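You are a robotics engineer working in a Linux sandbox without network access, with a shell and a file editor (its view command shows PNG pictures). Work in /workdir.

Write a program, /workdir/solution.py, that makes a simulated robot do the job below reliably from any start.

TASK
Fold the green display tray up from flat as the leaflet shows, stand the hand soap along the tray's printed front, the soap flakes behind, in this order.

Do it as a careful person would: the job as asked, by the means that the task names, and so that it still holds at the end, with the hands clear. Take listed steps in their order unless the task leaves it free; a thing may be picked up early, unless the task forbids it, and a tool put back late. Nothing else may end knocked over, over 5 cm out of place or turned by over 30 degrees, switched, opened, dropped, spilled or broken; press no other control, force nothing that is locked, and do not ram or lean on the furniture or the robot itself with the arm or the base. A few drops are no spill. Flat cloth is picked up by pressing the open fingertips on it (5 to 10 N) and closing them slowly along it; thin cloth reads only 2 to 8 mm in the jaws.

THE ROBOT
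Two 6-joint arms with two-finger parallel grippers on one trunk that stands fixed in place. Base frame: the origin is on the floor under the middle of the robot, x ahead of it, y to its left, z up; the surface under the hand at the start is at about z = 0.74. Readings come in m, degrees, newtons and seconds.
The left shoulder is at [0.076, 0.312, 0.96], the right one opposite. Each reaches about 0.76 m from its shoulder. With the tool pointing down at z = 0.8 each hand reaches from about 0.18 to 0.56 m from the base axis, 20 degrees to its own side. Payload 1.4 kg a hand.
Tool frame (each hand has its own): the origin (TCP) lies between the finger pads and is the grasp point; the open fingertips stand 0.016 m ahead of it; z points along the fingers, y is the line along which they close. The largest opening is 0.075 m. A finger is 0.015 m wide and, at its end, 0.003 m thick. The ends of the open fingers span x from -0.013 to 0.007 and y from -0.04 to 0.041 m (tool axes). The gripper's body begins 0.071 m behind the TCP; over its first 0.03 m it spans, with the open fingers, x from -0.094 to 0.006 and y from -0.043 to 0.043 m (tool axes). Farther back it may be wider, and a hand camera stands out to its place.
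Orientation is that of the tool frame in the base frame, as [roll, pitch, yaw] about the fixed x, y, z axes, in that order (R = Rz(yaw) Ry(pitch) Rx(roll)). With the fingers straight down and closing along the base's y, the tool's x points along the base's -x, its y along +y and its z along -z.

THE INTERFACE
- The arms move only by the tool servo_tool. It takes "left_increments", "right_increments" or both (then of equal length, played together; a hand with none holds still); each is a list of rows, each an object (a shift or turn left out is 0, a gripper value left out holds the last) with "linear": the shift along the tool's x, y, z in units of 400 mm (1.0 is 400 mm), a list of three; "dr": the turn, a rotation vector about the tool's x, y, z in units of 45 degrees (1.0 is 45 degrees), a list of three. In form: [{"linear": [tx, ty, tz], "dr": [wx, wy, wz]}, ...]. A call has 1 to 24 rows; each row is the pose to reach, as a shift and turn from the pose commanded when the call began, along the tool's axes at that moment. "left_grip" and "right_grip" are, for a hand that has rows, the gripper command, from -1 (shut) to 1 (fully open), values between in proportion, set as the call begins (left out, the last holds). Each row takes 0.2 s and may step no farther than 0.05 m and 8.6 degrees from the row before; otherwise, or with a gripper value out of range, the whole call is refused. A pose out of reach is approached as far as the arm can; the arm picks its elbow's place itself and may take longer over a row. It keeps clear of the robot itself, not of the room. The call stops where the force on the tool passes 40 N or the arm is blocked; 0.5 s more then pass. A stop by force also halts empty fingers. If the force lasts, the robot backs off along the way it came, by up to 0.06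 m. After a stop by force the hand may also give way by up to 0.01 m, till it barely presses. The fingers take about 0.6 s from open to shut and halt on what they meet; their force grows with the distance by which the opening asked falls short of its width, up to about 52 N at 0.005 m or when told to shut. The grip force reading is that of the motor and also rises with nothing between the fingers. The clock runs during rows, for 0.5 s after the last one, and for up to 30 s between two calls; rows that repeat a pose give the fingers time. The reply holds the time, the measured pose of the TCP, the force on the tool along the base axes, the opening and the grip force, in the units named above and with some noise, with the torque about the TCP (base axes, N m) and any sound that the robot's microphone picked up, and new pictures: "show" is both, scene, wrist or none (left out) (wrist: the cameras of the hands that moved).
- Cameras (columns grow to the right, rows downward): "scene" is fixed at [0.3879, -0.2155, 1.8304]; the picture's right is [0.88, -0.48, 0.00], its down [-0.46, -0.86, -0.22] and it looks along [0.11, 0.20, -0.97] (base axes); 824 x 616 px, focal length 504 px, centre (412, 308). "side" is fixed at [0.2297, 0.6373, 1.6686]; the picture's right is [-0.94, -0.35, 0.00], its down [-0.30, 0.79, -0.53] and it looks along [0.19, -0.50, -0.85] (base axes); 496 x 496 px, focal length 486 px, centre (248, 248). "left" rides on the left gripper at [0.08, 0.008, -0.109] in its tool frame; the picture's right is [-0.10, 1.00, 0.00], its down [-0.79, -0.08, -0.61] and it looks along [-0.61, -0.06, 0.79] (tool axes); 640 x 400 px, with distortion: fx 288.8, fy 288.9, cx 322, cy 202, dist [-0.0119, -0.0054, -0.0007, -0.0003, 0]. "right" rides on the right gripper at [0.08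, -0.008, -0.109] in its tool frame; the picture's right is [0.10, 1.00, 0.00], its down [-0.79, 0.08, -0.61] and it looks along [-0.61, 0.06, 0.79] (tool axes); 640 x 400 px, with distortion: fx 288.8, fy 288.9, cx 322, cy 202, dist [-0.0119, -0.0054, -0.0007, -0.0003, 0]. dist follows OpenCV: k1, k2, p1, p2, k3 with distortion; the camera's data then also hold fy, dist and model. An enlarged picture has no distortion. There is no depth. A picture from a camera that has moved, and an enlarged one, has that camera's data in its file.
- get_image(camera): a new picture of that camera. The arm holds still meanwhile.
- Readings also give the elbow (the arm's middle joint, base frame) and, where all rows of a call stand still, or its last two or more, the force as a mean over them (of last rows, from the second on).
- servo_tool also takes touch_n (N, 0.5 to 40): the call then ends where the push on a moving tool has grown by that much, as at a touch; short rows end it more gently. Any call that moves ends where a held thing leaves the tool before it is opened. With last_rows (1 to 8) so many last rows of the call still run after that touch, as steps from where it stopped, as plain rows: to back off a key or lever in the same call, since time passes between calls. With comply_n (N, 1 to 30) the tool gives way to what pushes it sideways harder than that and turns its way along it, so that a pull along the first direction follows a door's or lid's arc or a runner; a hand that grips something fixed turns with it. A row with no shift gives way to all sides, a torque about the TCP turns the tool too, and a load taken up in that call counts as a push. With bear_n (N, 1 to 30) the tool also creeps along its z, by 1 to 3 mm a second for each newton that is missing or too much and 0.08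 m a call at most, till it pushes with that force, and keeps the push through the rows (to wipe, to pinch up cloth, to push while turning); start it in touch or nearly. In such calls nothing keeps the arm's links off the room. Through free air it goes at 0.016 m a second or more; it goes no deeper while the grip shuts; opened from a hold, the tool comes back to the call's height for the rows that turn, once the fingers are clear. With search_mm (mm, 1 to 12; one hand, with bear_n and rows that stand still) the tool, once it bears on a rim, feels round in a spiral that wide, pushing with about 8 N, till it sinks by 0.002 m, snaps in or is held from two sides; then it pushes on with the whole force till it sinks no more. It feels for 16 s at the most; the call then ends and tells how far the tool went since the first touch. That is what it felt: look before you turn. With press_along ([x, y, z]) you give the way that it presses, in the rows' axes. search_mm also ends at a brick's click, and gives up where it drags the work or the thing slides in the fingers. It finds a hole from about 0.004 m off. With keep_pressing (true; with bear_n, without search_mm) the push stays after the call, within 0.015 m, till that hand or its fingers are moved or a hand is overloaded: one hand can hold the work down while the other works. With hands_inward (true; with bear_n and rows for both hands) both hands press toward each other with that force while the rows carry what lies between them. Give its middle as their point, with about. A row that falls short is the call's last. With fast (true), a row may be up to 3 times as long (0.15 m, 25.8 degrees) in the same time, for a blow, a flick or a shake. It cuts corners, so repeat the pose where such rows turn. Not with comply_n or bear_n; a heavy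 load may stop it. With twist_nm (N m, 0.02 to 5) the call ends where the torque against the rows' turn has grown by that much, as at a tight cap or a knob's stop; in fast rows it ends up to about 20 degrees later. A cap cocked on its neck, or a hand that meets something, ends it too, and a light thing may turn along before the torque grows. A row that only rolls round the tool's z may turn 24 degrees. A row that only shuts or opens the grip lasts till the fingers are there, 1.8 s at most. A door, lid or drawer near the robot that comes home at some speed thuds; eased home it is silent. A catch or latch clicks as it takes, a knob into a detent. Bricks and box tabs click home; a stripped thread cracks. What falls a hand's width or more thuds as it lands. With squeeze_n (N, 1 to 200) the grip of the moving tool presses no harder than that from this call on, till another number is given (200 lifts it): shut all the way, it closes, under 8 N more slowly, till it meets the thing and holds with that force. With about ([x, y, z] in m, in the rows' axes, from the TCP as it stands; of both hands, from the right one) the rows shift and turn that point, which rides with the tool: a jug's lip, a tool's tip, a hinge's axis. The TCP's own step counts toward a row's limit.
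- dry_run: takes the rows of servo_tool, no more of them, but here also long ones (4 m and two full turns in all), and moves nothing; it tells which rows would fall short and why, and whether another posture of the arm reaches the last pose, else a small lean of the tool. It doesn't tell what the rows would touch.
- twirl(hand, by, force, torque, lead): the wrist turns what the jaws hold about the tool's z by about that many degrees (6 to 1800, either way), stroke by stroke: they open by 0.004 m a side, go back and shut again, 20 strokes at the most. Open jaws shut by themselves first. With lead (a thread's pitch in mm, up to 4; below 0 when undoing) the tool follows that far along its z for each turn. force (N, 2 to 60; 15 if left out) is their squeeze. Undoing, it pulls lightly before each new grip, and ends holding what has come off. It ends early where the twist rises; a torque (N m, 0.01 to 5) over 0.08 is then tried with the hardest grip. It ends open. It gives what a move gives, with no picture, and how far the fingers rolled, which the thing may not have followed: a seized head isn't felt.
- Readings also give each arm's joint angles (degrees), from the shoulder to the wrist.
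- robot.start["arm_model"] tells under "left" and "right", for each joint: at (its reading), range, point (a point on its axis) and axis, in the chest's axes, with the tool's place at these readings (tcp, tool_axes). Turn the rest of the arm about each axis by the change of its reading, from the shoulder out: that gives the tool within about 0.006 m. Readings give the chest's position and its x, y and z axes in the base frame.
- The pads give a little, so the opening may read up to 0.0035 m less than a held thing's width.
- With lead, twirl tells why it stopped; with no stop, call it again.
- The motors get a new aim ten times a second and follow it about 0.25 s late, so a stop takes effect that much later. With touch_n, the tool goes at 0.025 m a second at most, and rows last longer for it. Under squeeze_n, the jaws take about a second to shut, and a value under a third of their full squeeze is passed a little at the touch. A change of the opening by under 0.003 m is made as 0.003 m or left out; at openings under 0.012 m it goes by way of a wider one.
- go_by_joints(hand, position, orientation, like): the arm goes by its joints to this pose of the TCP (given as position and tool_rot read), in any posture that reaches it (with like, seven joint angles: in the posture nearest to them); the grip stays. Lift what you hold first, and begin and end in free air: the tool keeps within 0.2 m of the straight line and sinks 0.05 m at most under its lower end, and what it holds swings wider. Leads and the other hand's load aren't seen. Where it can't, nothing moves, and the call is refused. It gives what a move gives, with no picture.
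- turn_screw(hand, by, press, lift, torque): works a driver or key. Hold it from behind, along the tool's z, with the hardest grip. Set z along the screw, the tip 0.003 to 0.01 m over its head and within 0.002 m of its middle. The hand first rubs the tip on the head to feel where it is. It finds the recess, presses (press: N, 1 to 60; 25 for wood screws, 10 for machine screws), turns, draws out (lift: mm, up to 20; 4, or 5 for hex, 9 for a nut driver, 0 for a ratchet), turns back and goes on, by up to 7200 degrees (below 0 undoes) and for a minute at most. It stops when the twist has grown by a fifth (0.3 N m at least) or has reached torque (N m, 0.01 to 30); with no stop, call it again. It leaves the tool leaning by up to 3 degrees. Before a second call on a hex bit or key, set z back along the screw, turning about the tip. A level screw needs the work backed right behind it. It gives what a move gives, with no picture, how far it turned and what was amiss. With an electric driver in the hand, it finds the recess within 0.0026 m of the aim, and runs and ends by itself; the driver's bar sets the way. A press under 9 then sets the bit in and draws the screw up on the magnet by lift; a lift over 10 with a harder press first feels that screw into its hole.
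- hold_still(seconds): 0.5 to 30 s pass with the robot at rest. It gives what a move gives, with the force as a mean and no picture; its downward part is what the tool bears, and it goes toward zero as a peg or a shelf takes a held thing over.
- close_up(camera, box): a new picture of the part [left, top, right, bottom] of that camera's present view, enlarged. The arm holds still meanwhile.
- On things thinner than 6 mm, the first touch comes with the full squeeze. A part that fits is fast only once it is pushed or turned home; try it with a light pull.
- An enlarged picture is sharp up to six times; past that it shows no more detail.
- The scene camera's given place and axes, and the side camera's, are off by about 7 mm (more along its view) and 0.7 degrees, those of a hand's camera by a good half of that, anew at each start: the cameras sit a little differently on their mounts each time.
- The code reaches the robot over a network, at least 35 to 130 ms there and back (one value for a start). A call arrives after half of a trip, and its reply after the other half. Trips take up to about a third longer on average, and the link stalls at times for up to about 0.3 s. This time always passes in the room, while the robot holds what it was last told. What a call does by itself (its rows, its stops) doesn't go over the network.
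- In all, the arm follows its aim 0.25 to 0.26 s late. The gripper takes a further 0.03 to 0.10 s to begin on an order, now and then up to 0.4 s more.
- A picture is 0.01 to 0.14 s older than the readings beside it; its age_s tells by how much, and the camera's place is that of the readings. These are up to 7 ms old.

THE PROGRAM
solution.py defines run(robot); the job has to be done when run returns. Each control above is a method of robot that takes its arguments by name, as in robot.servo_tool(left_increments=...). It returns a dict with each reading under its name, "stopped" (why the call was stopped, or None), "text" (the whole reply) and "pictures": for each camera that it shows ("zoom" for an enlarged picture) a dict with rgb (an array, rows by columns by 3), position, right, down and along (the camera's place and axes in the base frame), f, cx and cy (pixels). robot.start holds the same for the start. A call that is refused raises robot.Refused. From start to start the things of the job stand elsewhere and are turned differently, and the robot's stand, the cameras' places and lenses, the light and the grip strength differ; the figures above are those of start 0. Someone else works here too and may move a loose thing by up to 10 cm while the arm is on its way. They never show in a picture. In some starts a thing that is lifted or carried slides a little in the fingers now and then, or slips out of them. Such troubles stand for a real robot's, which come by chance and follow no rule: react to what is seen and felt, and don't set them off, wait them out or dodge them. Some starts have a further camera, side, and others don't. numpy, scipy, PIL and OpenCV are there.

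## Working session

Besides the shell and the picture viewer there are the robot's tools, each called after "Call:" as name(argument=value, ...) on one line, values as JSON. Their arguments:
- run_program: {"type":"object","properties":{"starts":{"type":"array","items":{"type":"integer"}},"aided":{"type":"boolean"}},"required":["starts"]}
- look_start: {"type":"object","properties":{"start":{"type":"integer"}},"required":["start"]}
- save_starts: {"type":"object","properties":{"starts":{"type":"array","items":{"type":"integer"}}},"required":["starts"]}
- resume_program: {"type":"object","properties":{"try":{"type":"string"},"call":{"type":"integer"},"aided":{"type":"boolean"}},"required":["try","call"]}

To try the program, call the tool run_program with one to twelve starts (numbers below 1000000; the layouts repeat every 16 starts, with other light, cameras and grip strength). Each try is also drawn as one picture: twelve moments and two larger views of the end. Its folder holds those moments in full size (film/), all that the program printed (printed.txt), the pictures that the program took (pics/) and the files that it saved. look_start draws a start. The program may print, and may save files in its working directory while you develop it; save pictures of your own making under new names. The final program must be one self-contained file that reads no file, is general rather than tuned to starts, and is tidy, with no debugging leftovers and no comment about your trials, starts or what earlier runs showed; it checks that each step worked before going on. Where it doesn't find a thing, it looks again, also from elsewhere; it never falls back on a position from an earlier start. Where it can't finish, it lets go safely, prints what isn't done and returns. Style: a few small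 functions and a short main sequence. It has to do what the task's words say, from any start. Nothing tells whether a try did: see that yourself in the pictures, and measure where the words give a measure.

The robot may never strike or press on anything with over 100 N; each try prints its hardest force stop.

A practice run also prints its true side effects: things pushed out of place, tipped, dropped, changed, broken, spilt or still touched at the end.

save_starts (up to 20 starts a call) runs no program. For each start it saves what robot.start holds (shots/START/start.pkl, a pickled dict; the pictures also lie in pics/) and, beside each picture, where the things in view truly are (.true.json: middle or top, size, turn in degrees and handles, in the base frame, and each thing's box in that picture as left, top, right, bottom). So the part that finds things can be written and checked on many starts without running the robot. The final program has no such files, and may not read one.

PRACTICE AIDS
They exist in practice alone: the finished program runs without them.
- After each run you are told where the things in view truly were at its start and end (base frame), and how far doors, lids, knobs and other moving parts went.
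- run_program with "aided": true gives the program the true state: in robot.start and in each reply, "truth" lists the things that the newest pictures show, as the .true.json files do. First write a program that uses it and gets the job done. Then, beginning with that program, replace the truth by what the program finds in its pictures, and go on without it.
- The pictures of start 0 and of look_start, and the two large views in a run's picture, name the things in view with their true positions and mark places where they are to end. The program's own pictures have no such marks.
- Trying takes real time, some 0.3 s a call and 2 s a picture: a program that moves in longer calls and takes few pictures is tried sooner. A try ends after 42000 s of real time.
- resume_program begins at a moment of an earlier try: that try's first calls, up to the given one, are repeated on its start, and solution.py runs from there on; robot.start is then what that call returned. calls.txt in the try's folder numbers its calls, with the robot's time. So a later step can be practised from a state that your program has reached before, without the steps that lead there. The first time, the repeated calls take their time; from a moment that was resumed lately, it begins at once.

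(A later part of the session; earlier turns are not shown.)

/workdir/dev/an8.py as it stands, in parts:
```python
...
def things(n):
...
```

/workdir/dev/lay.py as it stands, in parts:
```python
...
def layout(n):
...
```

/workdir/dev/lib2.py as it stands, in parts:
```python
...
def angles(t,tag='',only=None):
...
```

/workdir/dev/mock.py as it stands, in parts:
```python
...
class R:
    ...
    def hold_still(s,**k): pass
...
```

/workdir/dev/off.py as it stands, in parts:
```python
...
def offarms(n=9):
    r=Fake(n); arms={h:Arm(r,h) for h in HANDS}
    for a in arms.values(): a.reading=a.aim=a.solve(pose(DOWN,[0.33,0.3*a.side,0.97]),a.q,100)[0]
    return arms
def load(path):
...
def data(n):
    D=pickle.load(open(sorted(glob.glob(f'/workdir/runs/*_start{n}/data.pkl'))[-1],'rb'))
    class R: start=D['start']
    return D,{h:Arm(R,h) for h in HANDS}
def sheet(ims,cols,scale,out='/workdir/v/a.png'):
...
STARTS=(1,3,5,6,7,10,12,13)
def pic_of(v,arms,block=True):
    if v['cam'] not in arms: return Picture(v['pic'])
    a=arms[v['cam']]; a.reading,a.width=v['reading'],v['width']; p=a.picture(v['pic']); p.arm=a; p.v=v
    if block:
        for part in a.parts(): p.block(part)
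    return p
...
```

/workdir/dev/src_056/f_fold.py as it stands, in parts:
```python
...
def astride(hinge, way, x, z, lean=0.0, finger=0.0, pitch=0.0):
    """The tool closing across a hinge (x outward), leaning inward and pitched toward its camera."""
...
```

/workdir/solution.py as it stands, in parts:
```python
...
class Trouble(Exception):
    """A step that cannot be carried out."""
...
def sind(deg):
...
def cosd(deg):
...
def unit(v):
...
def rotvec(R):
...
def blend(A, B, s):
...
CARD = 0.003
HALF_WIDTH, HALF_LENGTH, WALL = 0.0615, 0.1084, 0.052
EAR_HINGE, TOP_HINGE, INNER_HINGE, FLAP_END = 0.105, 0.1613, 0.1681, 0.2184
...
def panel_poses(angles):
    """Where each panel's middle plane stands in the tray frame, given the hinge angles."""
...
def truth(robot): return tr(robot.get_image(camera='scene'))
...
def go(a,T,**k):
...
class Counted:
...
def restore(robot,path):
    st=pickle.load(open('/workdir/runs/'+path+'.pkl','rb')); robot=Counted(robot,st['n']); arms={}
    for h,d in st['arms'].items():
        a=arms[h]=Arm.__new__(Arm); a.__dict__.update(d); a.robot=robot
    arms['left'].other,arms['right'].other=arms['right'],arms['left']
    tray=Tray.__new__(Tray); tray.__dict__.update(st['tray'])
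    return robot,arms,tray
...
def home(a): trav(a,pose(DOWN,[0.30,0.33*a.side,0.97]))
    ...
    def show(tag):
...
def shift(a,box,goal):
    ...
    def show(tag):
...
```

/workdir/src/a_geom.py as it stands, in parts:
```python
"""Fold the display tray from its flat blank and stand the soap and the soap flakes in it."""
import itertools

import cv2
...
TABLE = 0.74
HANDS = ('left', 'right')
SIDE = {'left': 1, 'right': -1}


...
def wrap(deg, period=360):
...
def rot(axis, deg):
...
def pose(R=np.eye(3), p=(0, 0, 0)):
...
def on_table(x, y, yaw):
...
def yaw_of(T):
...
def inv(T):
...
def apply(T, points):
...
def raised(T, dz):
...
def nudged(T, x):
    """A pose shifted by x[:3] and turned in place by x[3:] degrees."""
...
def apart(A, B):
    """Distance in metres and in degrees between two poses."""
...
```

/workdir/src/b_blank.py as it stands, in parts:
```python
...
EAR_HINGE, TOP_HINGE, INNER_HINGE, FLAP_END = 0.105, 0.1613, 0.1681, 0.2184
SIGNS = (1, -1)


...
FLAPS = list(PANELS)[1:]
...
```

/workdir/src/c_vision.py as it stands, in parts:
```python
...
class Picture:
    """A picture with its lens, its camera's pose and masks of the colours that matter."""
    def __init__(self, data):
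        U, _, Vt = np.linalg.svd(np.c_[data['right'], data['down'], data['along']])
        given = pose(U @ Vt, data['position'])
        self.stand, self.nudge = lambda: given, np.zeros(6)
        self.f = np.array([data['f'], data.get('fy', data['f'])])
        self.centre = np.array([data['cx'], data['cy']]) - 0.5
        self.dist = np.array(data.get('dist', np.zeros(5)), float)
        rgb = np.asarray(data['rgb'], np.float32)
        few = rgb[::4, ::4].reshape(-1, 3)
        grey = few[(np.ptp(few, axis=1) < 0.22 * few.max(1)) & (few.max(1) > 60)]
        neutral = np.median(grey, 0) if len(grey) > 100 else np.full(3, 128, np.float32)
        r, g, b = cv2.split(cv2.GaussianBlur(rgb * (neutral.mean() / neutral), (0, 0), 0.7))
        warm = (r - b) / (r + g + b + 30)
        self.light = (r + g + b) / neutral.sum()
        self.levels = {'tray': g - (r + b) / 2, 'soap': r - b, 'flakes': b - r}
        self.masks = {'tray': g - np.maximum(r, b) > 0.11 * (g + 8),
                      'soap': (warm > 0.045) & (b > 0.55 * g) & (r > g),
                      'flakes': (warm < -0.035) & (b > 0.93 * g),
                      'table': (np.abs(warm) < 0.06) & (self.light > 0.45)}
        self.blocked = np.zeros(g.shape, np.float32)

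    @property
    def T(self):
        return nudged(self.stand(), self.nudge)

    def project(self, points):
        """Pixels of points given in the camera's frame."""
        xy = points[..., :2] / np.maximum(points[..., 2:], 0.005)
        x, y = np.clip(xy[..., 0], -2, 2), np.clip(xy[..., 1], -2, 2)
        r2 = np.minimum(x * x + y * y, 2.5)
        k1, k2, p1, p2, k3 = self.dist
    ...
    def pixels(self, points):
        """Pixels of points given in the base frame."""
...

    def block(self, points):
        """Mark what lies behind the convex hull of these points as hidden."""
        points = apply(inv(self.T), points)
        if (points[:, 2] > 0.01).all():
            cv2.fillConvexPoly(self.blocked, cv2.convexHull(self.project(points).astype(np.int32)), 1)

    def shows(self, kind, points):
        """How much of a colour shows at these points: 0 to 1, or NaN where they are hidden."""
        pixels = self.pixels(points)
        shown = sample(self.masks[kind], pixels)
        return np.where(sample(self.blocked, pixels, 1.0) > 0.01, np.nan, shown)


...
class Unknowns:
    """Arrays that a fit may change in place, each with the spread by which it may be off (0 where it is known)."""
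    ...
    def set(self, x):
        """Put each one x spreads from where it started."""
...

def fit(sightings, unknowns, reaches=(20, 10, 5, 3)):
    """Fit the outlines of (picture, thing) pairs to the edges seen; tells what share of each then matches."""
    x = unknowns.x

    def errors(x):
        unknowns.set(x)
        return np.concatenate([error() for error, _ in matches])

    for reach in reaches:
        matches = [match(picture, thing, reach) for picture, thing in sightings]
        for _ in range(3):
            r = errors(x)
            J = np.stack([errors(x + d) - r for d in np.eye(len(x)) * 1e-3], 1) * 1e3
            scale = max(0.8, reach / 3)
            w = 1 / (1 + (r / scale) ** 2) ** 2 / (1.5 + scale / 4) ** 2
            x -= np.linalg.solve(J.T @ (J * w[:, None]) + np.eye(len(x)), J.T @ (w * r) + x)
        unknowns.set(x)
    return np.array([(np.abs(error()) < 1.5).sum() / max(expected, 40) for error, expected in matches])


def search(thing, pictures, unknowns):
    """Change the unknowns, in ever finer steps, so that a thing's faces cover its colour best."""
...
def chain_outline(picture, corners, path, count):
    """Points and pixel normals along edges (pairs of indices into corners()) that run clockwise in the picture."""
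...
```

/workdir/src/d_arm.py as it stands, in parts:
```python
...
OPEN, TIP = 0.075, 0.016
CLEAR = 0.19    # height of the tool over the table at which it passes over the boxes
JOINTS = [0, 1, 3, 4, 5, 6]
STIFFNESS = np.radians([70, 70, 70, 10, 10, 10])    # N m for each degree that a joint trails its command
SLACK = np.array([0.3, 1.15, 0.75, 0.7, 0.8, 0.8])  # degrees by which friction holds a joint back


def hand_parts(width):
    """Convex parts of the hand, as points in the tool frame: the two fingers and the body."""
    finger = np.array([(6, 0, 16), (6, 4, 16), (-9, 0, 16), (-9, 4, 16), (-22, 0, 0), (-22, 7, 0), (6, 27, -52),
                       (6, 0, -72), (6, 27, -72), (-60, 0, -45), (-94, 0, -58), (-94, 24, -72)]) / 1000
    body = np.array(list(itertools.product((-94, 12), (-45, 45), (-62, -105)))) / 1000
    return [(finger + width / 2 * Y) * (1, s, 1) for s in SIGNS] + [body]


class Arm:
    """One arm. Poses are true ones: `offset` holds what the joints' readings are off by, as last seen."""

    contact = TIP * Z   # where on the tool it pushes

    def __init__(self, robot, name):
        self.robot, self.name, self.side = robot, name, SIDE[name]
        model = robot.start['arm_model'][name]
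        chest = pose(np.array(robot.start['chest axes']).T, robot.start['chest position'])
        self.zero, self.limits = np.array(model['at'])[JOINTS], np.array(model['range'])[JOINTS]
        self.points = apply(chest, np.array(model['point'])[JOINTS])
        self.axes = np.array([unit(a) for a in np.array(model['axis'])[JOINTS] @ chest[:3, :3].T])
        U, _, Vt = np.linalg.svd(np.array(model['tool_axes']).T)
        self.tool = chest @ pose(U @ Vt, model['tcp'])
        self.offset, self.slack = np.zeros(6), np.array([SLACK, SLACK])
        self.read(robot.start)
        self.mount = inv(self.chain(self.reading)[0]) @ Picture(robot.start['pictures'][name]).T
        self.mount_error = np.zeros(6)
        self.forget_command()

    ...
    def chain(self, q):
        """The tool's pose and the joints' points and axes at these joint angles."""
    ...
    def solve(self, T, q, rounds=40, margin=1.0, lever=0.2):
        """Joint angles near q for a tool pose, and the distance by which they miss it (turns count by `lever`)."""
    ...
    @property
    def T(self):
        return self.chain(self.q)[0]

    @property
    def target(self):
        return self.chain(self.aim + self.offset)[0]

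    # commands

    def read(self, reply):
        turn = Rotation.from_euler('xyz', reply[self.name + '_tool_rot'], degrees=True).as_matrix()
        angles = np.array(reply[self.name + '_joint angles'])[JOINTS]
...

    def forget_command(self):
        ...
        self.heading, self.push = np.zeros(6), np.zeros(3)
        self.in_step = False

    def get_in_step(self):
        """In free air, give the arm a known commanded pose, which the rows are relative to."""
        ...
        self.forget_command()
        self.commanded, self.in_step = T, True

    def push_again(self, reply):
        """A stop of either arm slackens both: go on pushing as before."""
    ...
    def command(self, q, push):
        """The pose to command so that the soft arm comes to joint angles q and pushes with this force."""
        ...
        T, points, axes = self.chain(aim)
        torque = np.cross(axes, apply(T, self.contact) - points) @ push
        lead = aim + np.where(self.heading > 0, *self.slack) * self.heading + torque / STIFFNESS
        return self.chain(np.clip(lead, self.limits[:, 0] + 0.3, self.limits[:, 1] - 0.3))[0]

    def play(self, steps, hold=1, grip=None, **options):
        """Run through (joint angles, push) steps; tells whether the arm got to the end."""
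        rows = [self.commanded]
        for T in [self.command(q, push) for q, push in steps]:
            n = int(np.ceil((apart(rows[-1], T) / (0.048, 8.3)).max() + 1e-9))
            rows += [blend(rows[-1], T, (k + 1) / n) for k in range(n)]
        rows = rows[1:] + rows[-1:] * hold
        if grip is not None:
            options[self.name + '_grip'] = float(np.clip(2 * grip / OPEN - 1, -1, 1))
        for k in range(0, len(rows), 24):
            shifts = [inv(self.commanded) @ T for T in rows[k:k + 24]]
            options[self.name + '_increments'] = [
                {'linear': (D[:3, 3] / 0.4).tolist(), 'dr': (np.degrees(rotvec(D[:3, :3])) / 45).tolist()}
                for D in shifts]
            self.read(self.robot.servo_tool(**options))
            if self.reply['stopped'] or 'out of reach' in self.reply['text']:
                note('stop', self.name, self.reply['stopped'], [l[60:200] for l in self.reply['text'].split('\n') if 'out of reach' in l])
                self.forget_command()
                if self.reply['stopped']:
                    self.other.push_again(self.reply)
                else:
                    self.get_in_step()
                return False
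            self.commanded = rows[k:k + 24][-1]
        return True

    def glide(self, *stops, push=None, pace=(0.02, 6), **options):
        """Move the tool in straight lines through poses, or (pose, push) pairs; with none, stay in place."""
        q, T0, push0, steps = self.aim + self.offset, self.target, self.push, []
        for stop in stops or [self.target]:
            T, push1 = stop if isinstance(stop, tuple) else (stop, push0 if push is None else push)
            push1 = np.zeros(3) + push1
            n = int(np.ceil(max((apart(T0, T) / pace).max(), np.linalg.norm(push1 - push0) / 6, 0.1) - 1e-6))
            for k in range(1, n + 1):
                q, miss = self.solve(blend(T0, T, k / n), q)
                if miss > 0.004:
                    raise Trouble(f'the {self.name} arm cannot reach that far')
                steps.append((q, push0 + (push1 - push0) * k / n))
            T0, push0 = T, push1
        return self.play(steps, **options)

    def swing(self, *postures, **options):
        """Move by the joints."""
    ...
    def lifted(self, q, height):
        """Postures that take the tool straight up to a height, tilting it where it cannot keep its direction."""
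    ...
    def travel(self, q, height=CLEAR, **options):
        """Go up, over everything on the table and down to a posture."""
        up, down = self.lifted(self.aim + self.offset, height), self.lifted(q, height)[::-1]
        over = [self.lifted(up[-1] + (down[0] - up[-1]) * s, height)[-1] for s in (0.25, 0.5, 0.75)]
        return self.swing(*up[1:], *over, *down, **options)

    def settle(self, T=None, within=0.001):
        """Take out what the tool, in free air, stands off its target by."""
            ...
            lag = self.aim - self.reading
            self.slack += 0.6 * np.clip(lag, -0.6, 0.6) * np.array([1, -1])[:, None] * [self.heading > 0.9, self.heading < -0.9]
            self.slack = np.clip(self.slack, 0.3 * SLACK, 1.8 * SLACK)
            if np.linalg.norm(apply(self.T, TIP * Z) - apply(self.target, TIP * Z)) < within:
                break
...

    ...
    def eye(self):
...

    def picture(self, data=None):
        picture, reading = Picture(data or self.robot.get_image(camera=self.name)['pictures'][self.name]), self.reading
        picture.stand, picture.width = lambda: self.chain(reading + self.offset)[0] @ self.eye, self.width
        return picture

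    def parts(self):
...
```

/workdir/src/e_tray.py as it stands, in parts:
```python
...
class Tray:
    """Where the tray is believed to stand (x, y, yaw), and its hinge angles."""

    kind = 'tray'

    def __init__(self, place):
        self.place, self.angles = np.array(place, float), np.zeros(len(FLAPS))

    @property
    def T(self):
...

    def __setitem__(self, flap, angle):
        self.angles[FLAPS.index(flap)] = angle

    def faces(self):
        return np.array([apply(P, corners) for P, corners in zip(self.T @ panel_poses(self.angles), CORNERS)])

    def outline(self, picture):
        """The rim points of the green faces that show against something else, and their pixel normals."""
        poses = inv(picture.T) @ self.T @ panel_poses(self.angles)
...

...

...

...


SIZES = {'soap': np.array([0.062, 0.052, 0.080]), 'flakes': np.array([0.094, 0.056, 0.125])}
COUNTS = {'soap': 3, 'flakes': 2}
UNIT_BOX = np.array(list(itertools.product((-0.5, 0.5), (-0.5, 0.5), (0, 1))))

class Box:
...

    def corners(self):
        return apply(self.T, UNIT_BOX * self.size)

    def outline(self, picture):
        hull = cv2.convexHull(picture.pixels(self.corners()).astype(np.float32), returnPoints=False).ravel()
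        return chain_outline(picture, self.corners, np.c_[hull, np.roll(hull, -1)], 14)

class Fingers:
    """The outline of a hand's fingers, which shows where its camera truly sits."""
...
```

```bash
cd /workdir && mkdir -p dev/src_060 && cp src/* dev/src_060/ && python3 - <<'E'
import re
p='src/a_geom.py'; s=open(p).read()
s=s.replace("import itertools\n","import copy\nimport itertools\n").replace("HANDS = ('left', 'right')\nSIDE = {'left': 1, 'right': -1}\n","SIGNS = (1, -1)\n")
s=s.rstrip('\n')+'''


def cuboid(*spans):
    return np.array(list(itertools.product(*spans)), float)


def gaps(points, thing):
    """How far these points lie outside the box round a thing."""
    corners, points = apply(inv(thing.T), thing.corners()), apply(inv(thing.T), points)
    return np.linalg.norm(points - np.clip(points, corners.min(0), corners.max(0)), axis=-1)


def clearance(parts, things):
    """The least gap between some convex parts and some things."""
    points = np.vstack([(part[:, None] + part).reshape(-1, 3) / 2 for part in parts])
    return min(gaps(points, thing).min() for thing in things)
'''
open(p,'w').write(s)
p='src/b_blank.py'; s=open(p).read(); s=s.replace("SIGNS = (1, -1)\n",""); open(p,'w').write(s)
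p='src/c_vision.py'; s=open(p).read()
a=s.index("        r, g, b = cv2.split"); b=s.index("    @property\n    def T")
s=s[:a]+'''        r, g, b = cv2.split(cv2.GaussianBlur(rgb / neutral, (0, 0), 0.7))
        self.light = (r + g + b) / 3
        green = (2 * g - r - b) / (r + g + b + 0.25)
        warm = (r - b) / (r + g + b + 0.25) + 0.025 * (self.light - 1)
        rough = cv2.morphologyEx(self.light, cv2.MORPH_GRADIENT, np.ones((3, 3))) > 0.1 * self.light
        self.levels = {'tray': 2 * g - r - b, 'soap': warm - 2 * np.maximum(green - 0.02, 0),
                       'flakes': -warm - np.maximum(green - 0.02, 0)}
        self.masks = {'tray': g - np.maximum(r, b) > 0.11 * (g + 0.06),
                      'soap': (warm > 0.025) & (green < 0.04) & (self.light > 0.3),
                      'flakes': (warm < np.where(self.light > 0.55, -0.028, -0.09)) & (green < 0.06),
                      'table': (np.hypot(warm, green) < 0.04) & (self.light > 0.5) & ~rough}
        self.blocked = np.zeros(g.shape, np.float32)

'''+s[b:]
a=s.index("    def block(self"); b=s.index("    def shows")
s=s[:a]+'''    def without(self, parts):
        """A copy in which whatever lies behind these convex parts counts as hidden."""
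        picture = copy.copy(self)
        picture.blocked = self.blocked.copy()
        for part in parts:
            part = apply(inv(self.T), part)
            if (part[:, 2] > 0.01).sum() > 2:
                hull = cv2.convexHull(self.project(part[part[:, 2] > 0.01]).astype(np.int32))
                cv2.fillConvexPoly(picture.blocked, hull, 1)
        return picture

'''+s[b:]
open(p,'w').write(s)
E
cat > src/e_tray.py.new <<'E'
E
rm src/e_tray.py.new
python3 - <<'E'
p='/workdir/src/e_tray.py'; s=open(p).read()
s=s.replace('''        self.place, self.angles = np.array(place, float), np.zeros(len(FLAPS))
''','''        self.place, self.angles = np.array(place, float), np.zeros(len(FLAPS))
        self.hoped, self.front = {}, None
''')
s=s.replace('''    """Where the tray is believed to stand (x, y, yaw), and its hinge angles."""''','''    """Where the tray was seen (x, y, yaw), its hinge angles, and the angles that the last work should have left."""''')
s=s.replace('''    def __setitem__(self, flap, angle):
        self.angles[FLAPS.index(flap)] = angle

''','')
s=s.replace('''    def outline(self, picture):
        """The rim points''','''    def corners(self):
        return self.faces().reshape(-1, 3)

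    def outline(self, picture):
        """The rim points''')
a=s.index("UNIT_BOX ="); b=s.index("class Fingers")
s=s[:a]+'''BOX_FACES = [(0, 1, 3, 2), (4, 5, 7, 6), (0, 1, 5, 4), (2, 3, 7, 6), (0, 2, 6, 4), (1, 3, 7, 5)]


class Box:
    """A box's kind and the pose of its middle, which rides with its holder: a hand, the tray or nothing."""

    def __init__(self, kind, T):
        self.kind, self.size = kind, SIZES[kind]
        self.holder, self.base, self.shift = None, T, np.zeros(6)

    @property
    def T(self):
        return (self.holder.T if self.holder else np.eye(4)) @ self.base @ nudged(np.eye(4), self.shift)

    def give_to(self, holder, T=None):
        T = self.T if T is None else T
        self.holder, self.base, self.shift = holder, inv(holder.T) @ T if holder else T, np.zeros(6)

    def corners(self):
        return apply(self.T, cuboid(*[(-0.5, 0.5)] * 3) * self.size)

    def faces(self):
        return self.corners()[np.array(BOX_FACES)]

    def outline(self, picture):
        hull = cv2.convexHull(picture.pixels(self.corners()).astype(np.float32), returnPoints=False).ravel()
        return chain_outline(picture, self.corners, np.c_[hull, np.roll(hull, -1)], 14)


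def standing(kind, x, y, yaw):
    return raised(on_table(x, y, yaw), SIZES[kind][2] / 2)


'''+s[b:]
open(p,'w').write(s)
p='/workdir/src/d_arm.py'; s=open(p).read()
a=s.index("def hand_parts"); b=s.index("class Arm")
s=s[:a]+'''def hand_parts(width):
    """Convex parts of the hand, as points in the tool frame: the two fingers, the body, the camera and the wrist."""
    finger = np.array([(6, 0, 16), (6, 4, 16), (-9, 0, 16), (-9, 4, 16), (-22, 0, 0), (-22, 7, 0), (6, 27, -52),
                       (6, 0, -72), (6, 27, -72), (-60, 0, -45), (-94, 0, -58), (-94, 24, -72)]) / 1000
    blocks = [cuboid((-94, 12), (-45, 45), (-62, -105)), cuboid((55, 105), (-28, 28), (-95, -135)),
              cuboid((-85, 5), (-42, 42), (-105, -225))]
    return [(finger + width / 2 * Y) * (1, s, 1) for s in SIGNS] + [block / 1000 for block in blocks]


'''+s[b:]
s=s.replace('''    def __init__(self, robot, name):
        self.robot, self.name, self.side = robot, name, SIDE[name]
''','''    def __init__(self, robot, side):
        name = 'left' if side > 0 else 'right'
        self.robot, self.name, self.side = robot, name, side
''')
s=s.replace("        self.offset, self.slack = np.zeros(6), np.array([SLACK, SLACK])","        self.offset, self.usual_offset, self.slack = np.zeros(6), np.zeros(6), np.array([SLACK, SLACK])")
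s=s.replace('''        self.in_step = False
''','').replace("self.commanded, self.in_step = T, True","self.commanded = T")
s=s.replace('''    @property
    def q(self):''','''    def posture(self, T, **options):
        return self.solve(T, NEUTRAL, 80, margin=3, **options)

    def parts(self, q=None, width=None):
        """Convex parts of the hand and the forearm, where they are or would be."""
        T, points, _ = self.chain(self.q if q is None else q)
        forearm = (points[[2, 3], None] + cuboid(*[(-0.035, 0.035)] * 3)).reshape(-1, 3)
        return [apply(T, part) for part in hand_parts(width or self.width)] + [forearm]

    @property
    def q(self):''')
s=s.replace("JOINTS = [0, 1, 3, 4, 5, 6]\n","JOINTS = [0, 1, 3, 4, 5, 6]\nNEUTRAL, ASIDE = np.array([(0.0, 20, 82, 78, 90, 0), (-75, 20, 82, 78, 90, 0)])\n")
a=s.index("    def picture(self")
s=s[:a]+'''    def picture(self, data=None):
        picture, reading = Picture(data or self.robot.get_image(camera=self.name)['pictures'][self.name]), self.reading
        picture.stand, picture.width = lambda: self.chain(reading + self.offset)[0] @ self.eye, self.width
        return picture
'''
open(p,'w').write(s)
E
sed -i 's/{h:Arm(r,h) for h in HANDS}/{h:Arm(r,SIDE[h]) for h in HANDS}/; s/{h:Arm(R,h) for h in HANDS}/{h:Arm(R,SIDE[h]) for h in HANDS}/; s/        for part in a.parts(): p.block(part)/        p=p.without(a.parts()[:3])/' dev/off.py
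cat > dev/dbg.py <<'E'


np.set_printoptions(precision=4, suppress=True, linewidth=200)
import pickle,os,time
HANDS=('left','right'); SIDE={'left':1,'right':-1}
def note(*a): print(*a)
def tr(r):
    t=r['truth']; return t['things'] if isinstance(t,dict) else t
def true_place(t):
    x=[x for x in t if x['name']=='green display tray'][0]
    return [*x['centre'][:2],(x['yaw']+180)%180-90]
def true_boxes(t):
    return [Box(k,pose(rot(Z,x['yaw']),x['centre'])) for x in t if x['name'].endswith('box') for k in ['soap' if 'hand' in x['name'] else 'flakes']]
def box_error(b,B):
    t=min([c for c in B if c.kind==b.kind] or [b],key=lambda c:apart(c.T,b.T)[0])
    return np.r_[(b.T-t.T)[:3,3]*1000,wrap(yaw_of(b.T)-yaw_of(t.T),180)].round(1)
E
cat > /tmp/det.py <<'E'


GRID_STEP = 0.005
GRID = np.stack(np.meshgrid(np.arange(0.1, 0.85, GRID_STEP), np.arange(-0.7, 0.7, GRID_STEP), TABLE, indexing='ij'), -1)[:, :, 0]
FLAT = np.array([1, 1, 0, 0, 0, 0.0]), np.array([0, 0, 0, 0, 0, 1.0])

def blur(image, radius):
    n = 2 * int(round(radius / GRID_STEP)) + 1
    disc = cv2.getStructuringElement(cv2.MORPH_ELLIPSE, (n, n)).astype(np.float32)
    return cv2.filter2D(image.astype(np.float32), -1, disc / disc.sum())

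def likelihood(kind, pictures):
    shown = np.array([p.shows(kind, GRID + SIZES[kind][2] * h * Z) for p in pictures for h in (0.15, 0.6, 1)])
    seen = np.isfinite(shown)
    return blur(np.nansum(shown, 0), 0.02) / (blur(seen.sum(0), 0.02) + 0.5)
E
cat > dev/an14.py <<'E'
exec(open('/workdir/dev/off.py').read()); exec(open('/tmp/det.py').read())
ims=[]
for n in STARTS:
    D,arms=data(n); V=D['views']; cal=pickle.load(open(f'/tmp/cal{n}.pkl','rb'))
    for h,a in arms.items(): a.offset,a.mount_error=cal[h]
    sv=[v for v in V if v['cam']=='scene'][0]; B=true_boxes(sv['truth'])
    P=[pic_of(v,arms) for v in V if v['tag'] in ('tray','aside') or v['cam']=='scene']
    t0=time.time(); L=[likelihood(k,P) for k in SIZES]
    Q=[p.without([b.corners() for b in B]) for p in P]
    sh=np.array([np.maximum(p.shows('table',GRID),p.shows('tray',GRID)) for p in Q]); tb=np.nansum(sh,0)/(np.isfinite(sh).sum(0)+0.01)
    print(n,'%.1f'%(time.time()-t0),[round(float(L[b.kind=='flakes'][int((b.T[0,3]-.1)/.005),int((b.T[1,3]+.7)/.005)]),2) for b in B])
    ims+=[np.dstack([L[0],0*L[0],L[1]])[::-1,::-1]*255,np.dstack([tb]*3)[::-1,::-1]*255]
sheet(ims,4,1.4)
E
python3 dev/an14.py
```

```text
1 0.2 [0.9, 0.96, 0.96, 0.91, 0.97]
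3 0.2 [0.95, 0.91, 0.93, 0.96, 0.95]
5 0.2 [0.95, 0.95, 0.96, 0.94, 0.96]
6 0.2 [0.95, 0.96, 0.98, 0.95, 0.95]
7 0.2 [0.95, 0.95, 0.97, 0.96, 0.97]
10 0.2 [0.93, 0.95, 0.97, 0.97, 0.95]
12 0.2 [0.95, 0.95, 0.98, 0.95, 0.96]
13 0.2 [0.96, 0.94, 0.95, 0.93, 0.95]
```

View /workdir/v/a.png

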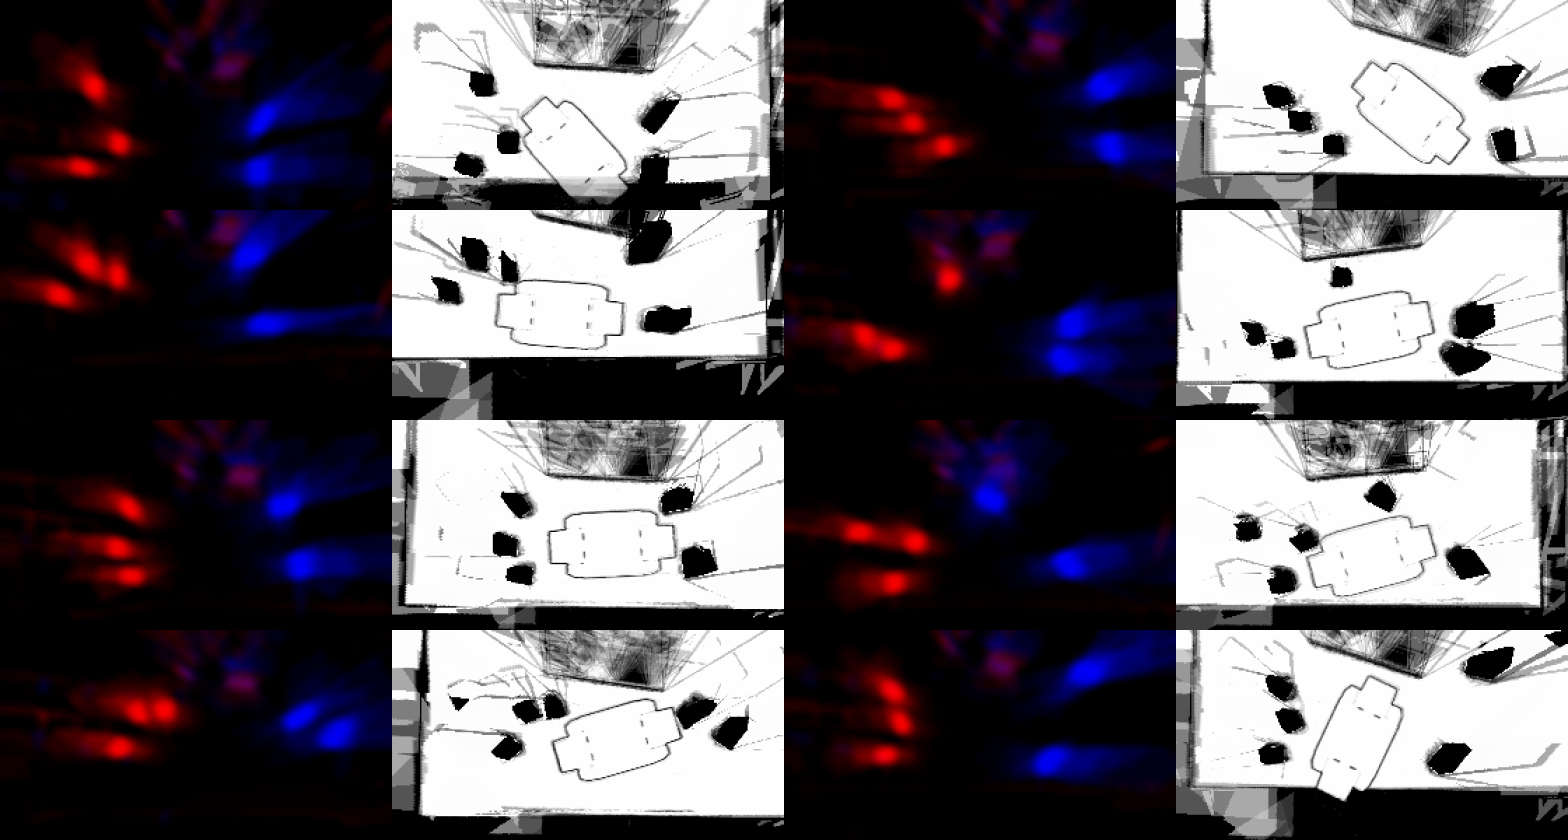

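```bash
cd /workdir && cat > dev/an15.py <<'E'
exec(open('/workdir/dev/lay.py').read().split("if __name__")[0])
arms=offarms()
for n in range(16):
    for b in true_boxes(layout(n)):
        a=arms['left' if b.T[1,3]>0 else 'right']; d=np.hypot(b.T[0,3]-0.06,b.T[1,3]-0.3*a.side)
        if d<0.47: continue
        res={}
        for turn in (90,-90)+((0,180) if b.kind=='soap' else ()):
            for pitch in (-30,-15,0,15,30,45,60):
                for lean in sorted(range(-36,37,3),key=abs):
                    T=astride(b.T@pose(rot(Z,turn)),1,0,b.size[2]/2-0.024,lean,0,pitch)
                    if a.solve(T,NEUTRAL,60,margin=2)[1]<1e-3: res[turn,pitch]=lean; break
        best=sorted(res,key=lambda k:4*abs(res[k])+abs(k[1]))[:4]
        print(n,b.kind,b.T[:2,3],'d %.2f'%d,[(k,res[k]) for k in best],flush=True)
E
timeout 560 python3 dev/an15.py
```

```text
0 soap [0.682 0.291] d 0.62 [((90, 30), -3), ((90, 45), 0), ((90, 60), 0), ((180, 0), -21)]
0 flakes [ 0.633 -0.306] d 0.57 [((-90, 30), 0), ((-90, 45), 0), ((-90, 60), 0), ((-90, 15), 18)]
1 soap [0.534 0.371] d 0.48 [((-90, 0), 0), ((0, 0), 0), ((180, 0), 0), ((-90, 15), 0)]
2 soap [0.575 0.324] d 0.52 [((90, 15), 0), ((0, 15), 0), ((90, 0), -6), ((90, 30), 0)]
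3 flakes [ 0.554 -0.442] d 0.51 [((90, 0), 0), ((-90, 0), -3), ((90, -15), 0), ((-90, 15), 0)]
5 soap [0.556 0.49 ] d 0.53 [((0, 0), 0), ((90, 15), 0), ((0, -15), 0), ((180, 15), 0)]
5 soap [0.672 0.389] d 0.62 [((0, 30), 3), ((0, 45), 0), ((0, 60), 0), ((-90, 0), 18)]
5 soap [0.625 0.278] d 0.57 [((90, 30), 0), ((180, 0), -9), ((90, 45), 0), ((0, 0), 12)]
5 flakes [ 0.698 -0.195] d 0.65 [((90, 0), -30), ((-90, 0), 30), ((90, 15), -30), ((-90, 15), 30)]
6 soap [0.601 0.106] d 0.57 [((90, -15), -3), ((90, -30), 0), ((0, 30), 0), ((90, 0), -9)]
7 soap [0.54  0.243] d 0.48 [((90, 0), 0), ((0, 0), 0), ((90, 15), 0), ((0, 15), 0)]
7 flakes [ 0.553 -0.313] d 0.49 [((90, 0), 0), ((-90, 0), 0), ((90, 15), 0), ((-90, -15), 0)]
9 soap [0.543 0.295] d 0.48 [((90, 0), 0), ((0, 0), 0), ((180, 0), 0), ((90, 15), 0)]
9 flakes [ 0.526 -0.168] d 0.48 [((-90, 15), 0), ((-90, 30), 0), ((-90, 45), 0), ((-90, 60), 0)]
10 flakes [ 0.563 -0.036] d 0.57 [((90, 30), 0), ((90, 45), 0), ((90, 60), 0), ((90, 15), -12)]
11 soap [0.537 0.287] d 0.48 [((90, 0), 0), ((0, 0), 0), ((90, 15), 0), ((0, 15), 0)]
11 soap [0.636 0.243] d 0.58 [((-90, 30), 0), ((-90, 45), 0), ((180, 0), 12), ((-90, 60), 0)]
12 soap [0.553 0.211] d 0.50 [((0, 0), 0), ((90, 0), -3), ((90, 15), 0), ((0, 15), 0)]
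12 soap [0.559 0.118] d 0.53 [((90, 15), 0), ((-90, -15), 0), ((180, 15), 0), ((90, 30), 0)]
12 flakes [ 0.543 -0.374] d 0.49 [((90, 0), 3), ((90, 15), 0), ((90, 30), 0), ((90, 45), 0)]
13 soap [0.632 0.325] d 0.57 [((90, 30), 0), ((0, 30), 0), ((90, 45), 0), ((0, 45), 0)]
13 flakes [ 0.71  -0.388] d 0.66 [((-90, 0), 30), ((90, 0), -33), ((90, 15), -30), ((-90, -15), 33)]
14 soap [0.567 0.06 ] d 0.56 [((180, 30), 0), ((90, 0), 9), ((-90, 0), -9), ((90, -15), 6)]
15 soap [0.72  0.382] d 0.67 [((0, 45), 3), ((0, 60), 0), ((90, 60), -9), ((-90, -30), 18)]
15 soap [0.563 0.344] d 0.50 [((90, 0), 0), ((-90, 0), 0), ((90, -15), 0), ((90, 15), 0)]
15 flakes [ 0.571 -0.243] d 0.51 [((90, 15), 0), ((90, 30), 0), ((-90, -30), 0), ((90, 0), -9)]
```

```bash
cd /workdir && grep -h "^stop" runs/*/printed.txt | cut -c1-260 | sed 's/[0-9.]\+/#/g' | sort | uniq -c | sort -rn | head -20; grep -h -i "click" runs/059*/printed.txt | cut -c1-300; cat runs/039_start9/printed.txt | cut -c1-200 | head -40; cat dev/mock.py; grep -h "grip\|carried" runs/040*/printed.txt | head
```

```text
      9 stop right stopped in row # (right hand): the force on the tool passed its limit at # N (the readings are from after the stop); the commanded pose is now the measured one []
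      8 stop right None ["ow # (row #: the arm would meet the robot's body; short by # m and # degrees)"]
      8 stop left None ['w # (row #: the arm would meet the other arm; short by # m and # degrees)']
      6 stop left stopped in row # (left hand): the arm was blocked (hand on something outside); the commanded pose is now the measured one []
      3 stop right stopped in row # (right hand): the held thing left the tool; the commanded pose is now the measured one []
      3 stop right None ['ow # (row #: the arm would meet the other arm; short by # m and # degrees)']
      3 stop left stopped in row # (left hand): the force on the tool passed its limit at # N (the readings are from after the stop); the commanded pose is now the measured one []
      3 stop left None ['w # (row #: joint # at its end (# is at the shoulder); short by # m and # degrees)']
      2 stop right stopped in row # (right hand): the arm was blocked (hand on something outside); the commanded pose is now the measured one []
      2 stop left stopped in row # (left hand): the held thing left the tool; the commanded pose is now the measured one []
      2 stop left None ["w # (row #: the arm can't take that pose from this posture; short by # m and # degrees)"]
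      1 stop right stopped in row # (right hand): the arm was blocked; the commanded pose is now the measured one []
      1 stop right None ["ow # (row #: the arm can't take that pose from this posture; short by # m and # degrees)"]
  12 [ -21. -103.   11.] [ -21. -114.   11.] w 11.5 F[ 0. -0.  1.] ['heard: click, click'] [0.381, -0.004] -94.0 BW=88 FW=87 LBE=88 LFE=85 RFE=90 RIW=96 ROW=90 RWT=83
top 36.0 out -18.0
 [0.36, 0.008] -86.0 FW=5
top 36.0 out -18.0
 [0.363, 0.009] -85.0 FW=13
top 36.0 out -20.0
 [0.371, 0.011] -85.0 FW=24
top 31.5 out -20.0
  under out 43,-1 in 15,9 phi -19.8 pitch -0.1 w 29.4 g 0.0 F[-2. -1.  3.] [0.371, 0.011] -85.0 FW=24
  sq out 6,26 in 4,27 phi -26.1 pitch -0.3 w 2.2 g 50.0 F[-1. -0. 11.] [0.382, 0.017] -86.0 FW=63 ROW=0
  up out 6,28 in 4,29 phi -21.8 pitch -0.3 w 2.2 g 50.4 F[-0.  1. -1.] [0.378, 0.014] -85.0 FW=68
  carried out 6,29 in 4,29 phi -21.3 pitch -0.4 w 2.2 g 49.4 F[-1. -5.  3.] [0.383, -0.004] -118.0 tilt 1 BW=1 FW=67 ROW=0
  roll out -32,14 in -33,13 phi 47.5 pitch 0.4 w 2.2 g 50.5 F[-7. -3. 11.] [0.383, -0.005] -119.0 BW=1 FW=138 LFE=-3 RFE=-3
  back out 11,28 in 8,29 phi -14.5 pitch -0.2 w 2.2 g 49.9 F[1. 0. 6.] [0.374, -0.001] -119.0 BW=1 FW=76 LFE=-1 RFE=-1
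 [0.374, -0.001] -119.0 BW=1 FW=73 LFE=-1 RFE=-1
top 45.0 out -20.0
 [0.373, 0.0] -119.0 BW=5 FW=72 RFE=-1
top 45.0 out -20.0
 [0.368, 0.004] -119.0 BW=14 FW=72 RFE=-1
top 45.0 out -20.0
 [0.364, 0.008] -120.0 BW=19 FW=72 RFE=-1
top 45.0 out -20.0
 [0.361, 0.011] -121.0 BW=29 FW=72 RFE=-1
top 45.0 out -20.0
  under out 40,3 in 13,13 phi -20.0 pitch 0.3 w 28.8 g 0.0 F[ 0. -1.  3.] [0.361, 0.011] -121.0 BW=29 FW=72 RFE=-1
  sq out 11,26 in 9,27 phi -24.2 pitch 0.5 w 2.2 g 49.6 F[-1. -1.  9.] [0.358, 0.015] -122.0 BW=63 FW=72 RFE=-1
  up out 8,29 in 6,30 phi -22.3 pitch 0.8 w 2.2 g 50.0 F[8. 1. 3.] [0.358, 0.015] -122.0 BW=66 FW=72 RFE=-1
  carried out 5,29 in 3,30 phi -21.7 pitch 0.6 w 2.2 g 49.9 F[-10.  -4.   3.] [0.365, 0.008] -120.0 BW=67 FW=72 RFE=-1
  roll out -30,21 in -32,19 phi 49.4 pitch 0.6 w 1.9 g 49.5 F[-2.  1. 15.] [0.373, 0.001] -118.0 BW=139 FW=72 LBE=-5 LFE=-1 RBE=-5 RFE=-1
  back out 17,32 in 15,32 phi -13.3 pitch 0.2 w 1.9 g 50.2 F[-6. -4.  6.] [0.379, -0.004] -119.0 BW=76 FW=72 LBE=-1 LFE=-1 RBE=-1 RFE=-1
 [0.379, -0.004] -119.0 BW=74 FW=72 LBE=-1 LFE=-1 RBE=-1 RFE=-1
 [0.379, -0.004] -119.0 FW=72 LFE=-1 RBE=-1 RFE=-1
CHECKPOINT walls 143
# runs solution.py's run() against a kinematic stand-in, to catch errors and unreachable poses
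import sys,os
os.chdir('/tmp')
G={}; exec(open('/workdir/solution.py').read(),G); np=G['np']
def play(self,steps,hold=1,grip=None,**o):
    for q,p in steps: self.command(q,p)
    self.reading=self.aim
    if grip is not None: self.width=max(grip,0.002)
    return True
G['Arm'].play=play
G['cheat']=lambda robot,tray,tag='',cams=():print(tag) if '-v' in sys.argv else None
G['checkpoint']=lambda *a:None
G["zoom"]=lambda *a:None
old=G['restore']
def restore(robot,path):
    r=old(robot,path)
    for a in r[1].values(): a.reply={'time_s':0,'text':'','stopped':None,a.name+'_gripper_force':0}
    return r
G['restore']=restore
class R:
    start={}; Refused=Exception
    def hold_still(s,**k): pass
G['run'](R()); print('mock ok')
grip 0.0518 [0.9 0.  3.1]
carried 0.0518 [-0.3 -0.1  1.1] -0.0037334576188069457
grip 0.0518 [-2.9 -0.4  2.3]
carried 0.0518 [-1.1  0.8  0.9] -0.006356273951232172
grip 0.0554 [-1.5 -1.   2.7]
carried 0.0554 [-1.9  1.9 -0.5] -0.0051274644085764765
grip 0.055 [-1.7  0.3  3.6]
carried 0.055 [-0.4  0.  -0.1] -0.009206245757510723
```

```bash
cd /workdir && python3 - <<'E'
p='/workdir/src/d_arm.py'; s=open(p).read()
a=s.index("    def play(self"); b=s.index("    def glide(self")
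s=s[:a]+'''    def play(self, steps, hold=1, grip=None, **options):
        """Run through (joint angles, push) steps, and stay at the last for `hold` rows."""
        rows = [self.commanded]
        for T in [self.command(q, push) for q, push in steps]:
            n = int(np.ceil((apart(rows[-1], T) / (0.048, 8.3)).max() + 1e-9))
            rows += [blend(rows[-1], T, (k + 1) / n) for k in range(n)]
        rows = rows[1:] + rows[-1:] * hold
        if grip is not None:
            options[self.name + '_grip'] = float(np.clip(2 * grip / OPEN - 1, -1, 1))
        for k in range(0, len(rows), 24):
            shifts = [inv(self.commanded) @ T for T in rows[k:k + 24]]
            options[self.name + '_increments'] = [
                {'linear': (D[:3, 3] / 0.4).tolist(), 'dr': (np.degrees(rotvec(D[:3, :3])) / 45).tolist()}
                for D in shifts]
            self.read(self.robot.servo_tool(**options))
            self.clicks += sum(line.count('click') for line in self.reply['text'].splitlines() if 'heard' in line)
            if self.reply['stopped']:
                return self.stopped(steps, hold, options)
            if 'out of reach' in self.reply['text']:
                note('SHORT', self.name, [l[50:200] for l in self.reply['text'].split('\\n') if 'out of reach' in l])
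                self.get_in_step()
                raise Trouble(f'the {self.name} arm fell short of a pose')
            self.commanded = rows[k:k + 24][-1]

    def stopped(self, steps, hold, options):
        """Go on where a stop only tells that the card has moved in the jaws."""
        why = self.reply['stopped']
        note('STOP', why[:110])
        self.forget_command()
        self.other.push_again(self.reply)
        if self.load or 'left the tool' not in why:
            raise Trouble(why)
        done = np.argmin([np.abs(q - self.q).sum() for q, _ in steps])
        self.play(steps[done:], hold, **options)

'''+s[b:]
s=s.replace("        torque = np.cross(axes, apply(T, self.contact) - points) @ push\n","        torque = np.cross(axes, apply(T, self.contact) - points) @ (push + self.load * Z)\n")
s=s.replace("        self.mount_error = np.zeros(6)\n","        self.mount_error, self.load, self.clicks = np.zeros(6), 0, 0\n")
s=s.replace("return self.play(steps, **options)","self.play(steps, **options)").replace("return self.swing(*up","self.swing(*up")
s=s.replace('''        up, down = self.lifted(self.aim + self.offset, height), self.lifted(q, height)[::-1]
''','''        up, down = self.lifted(self.aim + self.offset, height), self.lifted(q, height)[::-1]
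''')
s=s.replace('''    def settle(self, T=None''','''    def go(self, T, height=CLEAR, **options):
        self.travel(self.posture(T, lever=0.05)[0], height, **options)

    def settle(self, T=None''')
s=s.replace('''            self.slack += 0.6 * np.clip(lag, -0.6, 0.6) * np.array([1, -1])[:, None] * [self.heading > 0.9, self.heading < -0.9]
''','''            self.slack += 0.6 * np.clip(lag, -0.6, 0.6) * [1 * (self.heading > 0.9), -1 * (self.heading < -0.9)]
''')
s=s.replace('''            if np.linalg.norm(apply(self.T, TIP * Z) - apply(self.target, TIP * Z)) < within:''','''            if np.linalg.norm(self.lag) < within:''')
s=s.replace('''    # commands
''','''    @property
    def lag(self):
        return apply(self.T, TIP * Z) - apply(self.target, TIP * Z)

    # commands
''')
s=s.replace('''    def picture(self, data=None):
        picture, reading = Picture(data or self.robot.get_image(camera=self.name)['pictures'][self.name]), self.reading
''','''    def picture(self, data=None):
        picture, reading = Picture(data or self.robot.get_image(camera=self.name)['pictures'][self.name]), self.reading
''')
open(p,'w').write(s)

p='/workdir/src/c_vision.py'; s=open(p).read()
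s=s.replace('''def fit(sightings, unknowns, reaches=(20, 10, 5, 3)):
    """Fit the outlines of (picture, thing) pairs to the edges seen; tells what share of each then matches."""''','''def fit(sightings, unknowns, reaches):
    """Fit the outlines of (picture, thing) pairs to the edges seen; tells what share of them then matches."""''')
s=s.replace('''    return np.array([(np.abs(error()) < 1.5).sum() / max(expected, 40) for error, expected in matches])''','''    return (np.abs(errors(x)) < reaches[-1] / 2).sum() / max(sum(expected for _, expected in matches), 30)''')
open(p,'w').write(s)

p='/workdir/src/e_tray.py'; s=open(p).read()
a=s.index("BOX_FACES ="); b=s.index("\n\nclass Box")
s=s[:a]+s[b:]
s=s.replace('''    def faces(self):
        return self.corners()[np.array(BOX_FACES)]

''','')
s=s.replace('''    @property
    def T(self):
        return (self.holder.T if self.holder else np.eye(4)) @ self.base @ nudged(np.eye(4), self.shift)
''','''    @property
    def local(self):
        return self.base @ nudged(np.eye(4), self.shift)

    @property
    def T(self):
        return self.holder.T @ self.local if self.holder else self.local
''')
s=s.replace('''def standing(kind, x, y, yaw):
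    return raised(on_table(x, y, yaw), SIZES[kind][2] / 2)''','''def standing(kind, x, y, yaw):
    return raised(on_table(x, y, yaw), SIZES[kind][2] / 2)''')
open(p,'w').write(s)
E
git mv 2>/dev/null; mv src/f_fold.py dev/f_fold_old.py; mv src/g_boxes.py dev/g_boxes_old.py
cat > src/f_look.py <<'E'


# ---------------------------------------------------------------- looking

CELL = 0.005
GRID = np.stack(np.broadcast_arrays(np.arange(0.1, 0.85, CELL)[:, None], np.arange(-0.7, 0.7, CELL), TABLE), -1)
WOBBLE = np.repeat([0.15, 0.7], 3)   # degrees by which the joints' offsets change from posture to posture


class World:
    """The two arms, by their sides, and all that has been seen of the things on the table."""

    def __init__(self, robot):
        self.robot, self.arms = robot, {side: Arm(robot, side) for side in SIGNS}
        for side, arm in self.arms.items():
            arm.other = self.arms[-side]
        self.tray, self.boxes = Tray((0.42, 0, 0)), []
        self.scene_nudge, self.room, self.edge, self.looks = np.zeros(6), None, None, 0

    def things_but(self, box):
        return [self.tray] + [other for other in self.boxes if other is not box]

    def loose_boxes(self):
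        return [box for box in self.boxes if not box.holder]


def cells(points):
    """Rows and columns of the grid under these points."""
    index = np.round((points - GRID[0, 0])[..., :2] / CELL).astype(int)
    return tuple(np.clip(index, 0, np.array(GRID.shape[:2]) - 1).T)


def smooth(image, radius):
    disc = cv2.getStructuringElement(cv2.MORPH_ELLIPSE, (2 * round(radius / CELL) + 1,) * 2).astype(np.float32)
    return cv2.filter2D(image.astype(np.float32), -1, disc / disc.sum())


def depth_in(mask):
    """How far each cell lies inside a region of the grid."""
    return cv2.distanceTransform(np.pad(mask.astype(np.uint8), 1), cv2.DIST_L2, 5)[1:-1, 1:-1] * CELL


def aim_camera(arm, point, facing, tilt, distance):
    """Put the hand's camera at a distance from a point, toward an azimuth on the arm's side and tilted from above."""
    toward = rot(Z, facing * arm.side) @ X
    R = rot(np.cross(Z, toward), tilt - 18) @ np.c_[toward, np.cross(toward, Z), -Z]
    eye = point + distance * (sind(tilt) * toward + cosd(tilt) * Z)
    T = pose(R, eye - R @ arm.eye[:3, 3])
    T[:3, 3] = np.clip(T[:3, 3], (0.25, -0.6, TABLE + CLEAR), (0.52, 0.6, 2))
    arm.go(T, grip=OPEN, squeeze_n=200)


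def snap(arm):
    return arm.picture().without(arm.parts()[:3] + arm.other.parts())


def scene_picture(world):
    picture = Picture(world.robot.get_image(camera='scene')['pictures']['scene'])
    picture.nudge = world.scene_nudge
    return picture.without(world.arms[1].parts() + world.arms[-1].parts())


def standing_parts(world):
    return [face for face in world.tray.faces() if face[:, 2].max() > TABLE + 0.02]


def sighting(world, picture, thing):
    """A thing and a picture in which whatever may cover its outline counts as hidden."""
    def nearer(part):
        return np.linalg.norm(part.mean(0) - picture.T[:3, 3]) < np.linalg.norm((thing.T - picture.T)[:3, 3])

    parts = [box.corners() for box in world.boxes if box is not thing
             and (thing.kind in ('tray', box.kind) or nearer(box.corners()))]
    if thing.kind != 'tray':
        parts += filter(nearer, standing_parts(world))
    return picture.without(parts), thing


def overview(world):
    """Pictures of the whole table, from the fixed camera and from the hands, each time from other places."""
    world.looks += 1
    for arm in world.arms.values():
        arm.offset[:] = arm.usual_offset
        arm.travel(ASIDE, 0.21, grip=OPEN, squeeze_n=200)
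    pictures = [scene_picture(world)]
    for arm in world.arms.values():
        for y, facing in ((0.42, 170), (0.25, 110)):
            aim_camera(arm, np.array([0.45, y * arm.side, TABLE]), facing + 15 * (world.looks % 3 - 1), 25, 0.42)
            pictures.append(snap(arm))
    return pictures


# the tray

def search_tray(world, pictures):
    """Look for the tray all over the middle of the table."""
    tray, guesses = world.tray, []
    for y, turn in itertools.product((0, 0.15, -0.15), (0, 60, -60)):
        guess = copy.deepcopy(tray)
        guess.place[:] = 0.42, y, tray.place[2] + turn
        guesses.append((search(guess, pictures, Unknowns((guess.place, (0.05, 0.05, 25)))), guess.place))
    place = max(guesses, key=lambda guess: guess[0])[1]
    tray.place[:] = *place[:2], tray.place[2] + wrap(place[2] - tray.place[2], 180)


def calibrate(world, scene):
    """Find from several views of the blank and of the fingers what the cameras' and joints' readings are off by."""
    tray, views = world.tray, []
    for arm in world.arms.values():
        own = []
        for y, *view in ((0.05, 60, 35, 0.38), (0.08, 100, 22, 0.33), (0.03, 140, 40, 0.4), (0, 100, 45, 0.42)):
            aim_camera(arm, tray.T[:3, 3] + y * arm.side * Y, *view)
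            own.append(arm.picture())
        arm.mount_error[:], arm.offset[:] = 0, 0
        fit([(picture, Fingers(arm)) for picture in own], Unknowns((arm.mount_error, np.repeat([0.004, 0.4], 3))),
            (30, 20, 10, 5, 3))
        own = [picture.without(apply(picture.T @ inv(arm.eye), part) for part in hand_parts(OPEN)[:3]) for picture in own]
        unknowns = Unknowns((arm.offset, (1, 0.5, 0.6, 2, 2, 2)))
        search(tray, own, unknowns)
        fit([sighting(world, picture, tray) for picture in own], unknowns, (20, 10, 5))
        views += own
    unknowns = Unknowns((tray.place, (0.02, 0.02, 2)), (scene.nudge, np.repeat([0.007, 0.7], 3)),
                        *[(arm.offset, (1, 0.5, 0.5, 2, 2, 2)) for arm in world.arms.values()],
                        *[(picture.nudge, np.repeat([0.001, 0.2], 3)) for picture in views])
    share = fit([sighting(world, picture, tray) for picture in views + [scene]], unknowns, (8, 4, 3))
    note('calibrated', round(share, 2), *[arm.offset.round(1) for arm in world.arms.values()])
    if share < 0.75:
        unknowns.set(0 * unknowns.x)
        raise Trouble('the views of the blank do not agree')
    for arm in world.arms.values():
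        arm.usual_offset = arm.offset.copy()
    return views


def track_tray(world, pictures):
    """Find how the last work has left the tray; tells whether it is seen well."""
    tray, guesses = world.tray, []
    change = np.array([tray.hoped.get(flap, angle) for flap, angle in zip(FLAPS, tray.angles)]) - tray.angles
    doubt = np.array([6 + abs(turn) / 5 if flap in tray.hoped else 0 for flap, turn in zip(FLAPS, change)])
    pictures = [sighting(world, picture, tray)[0] for picture in pictures]
    for share in (1, 0.5, 0) if tray.hoped else (1,):
        guess = copy.deepcopy(tray)
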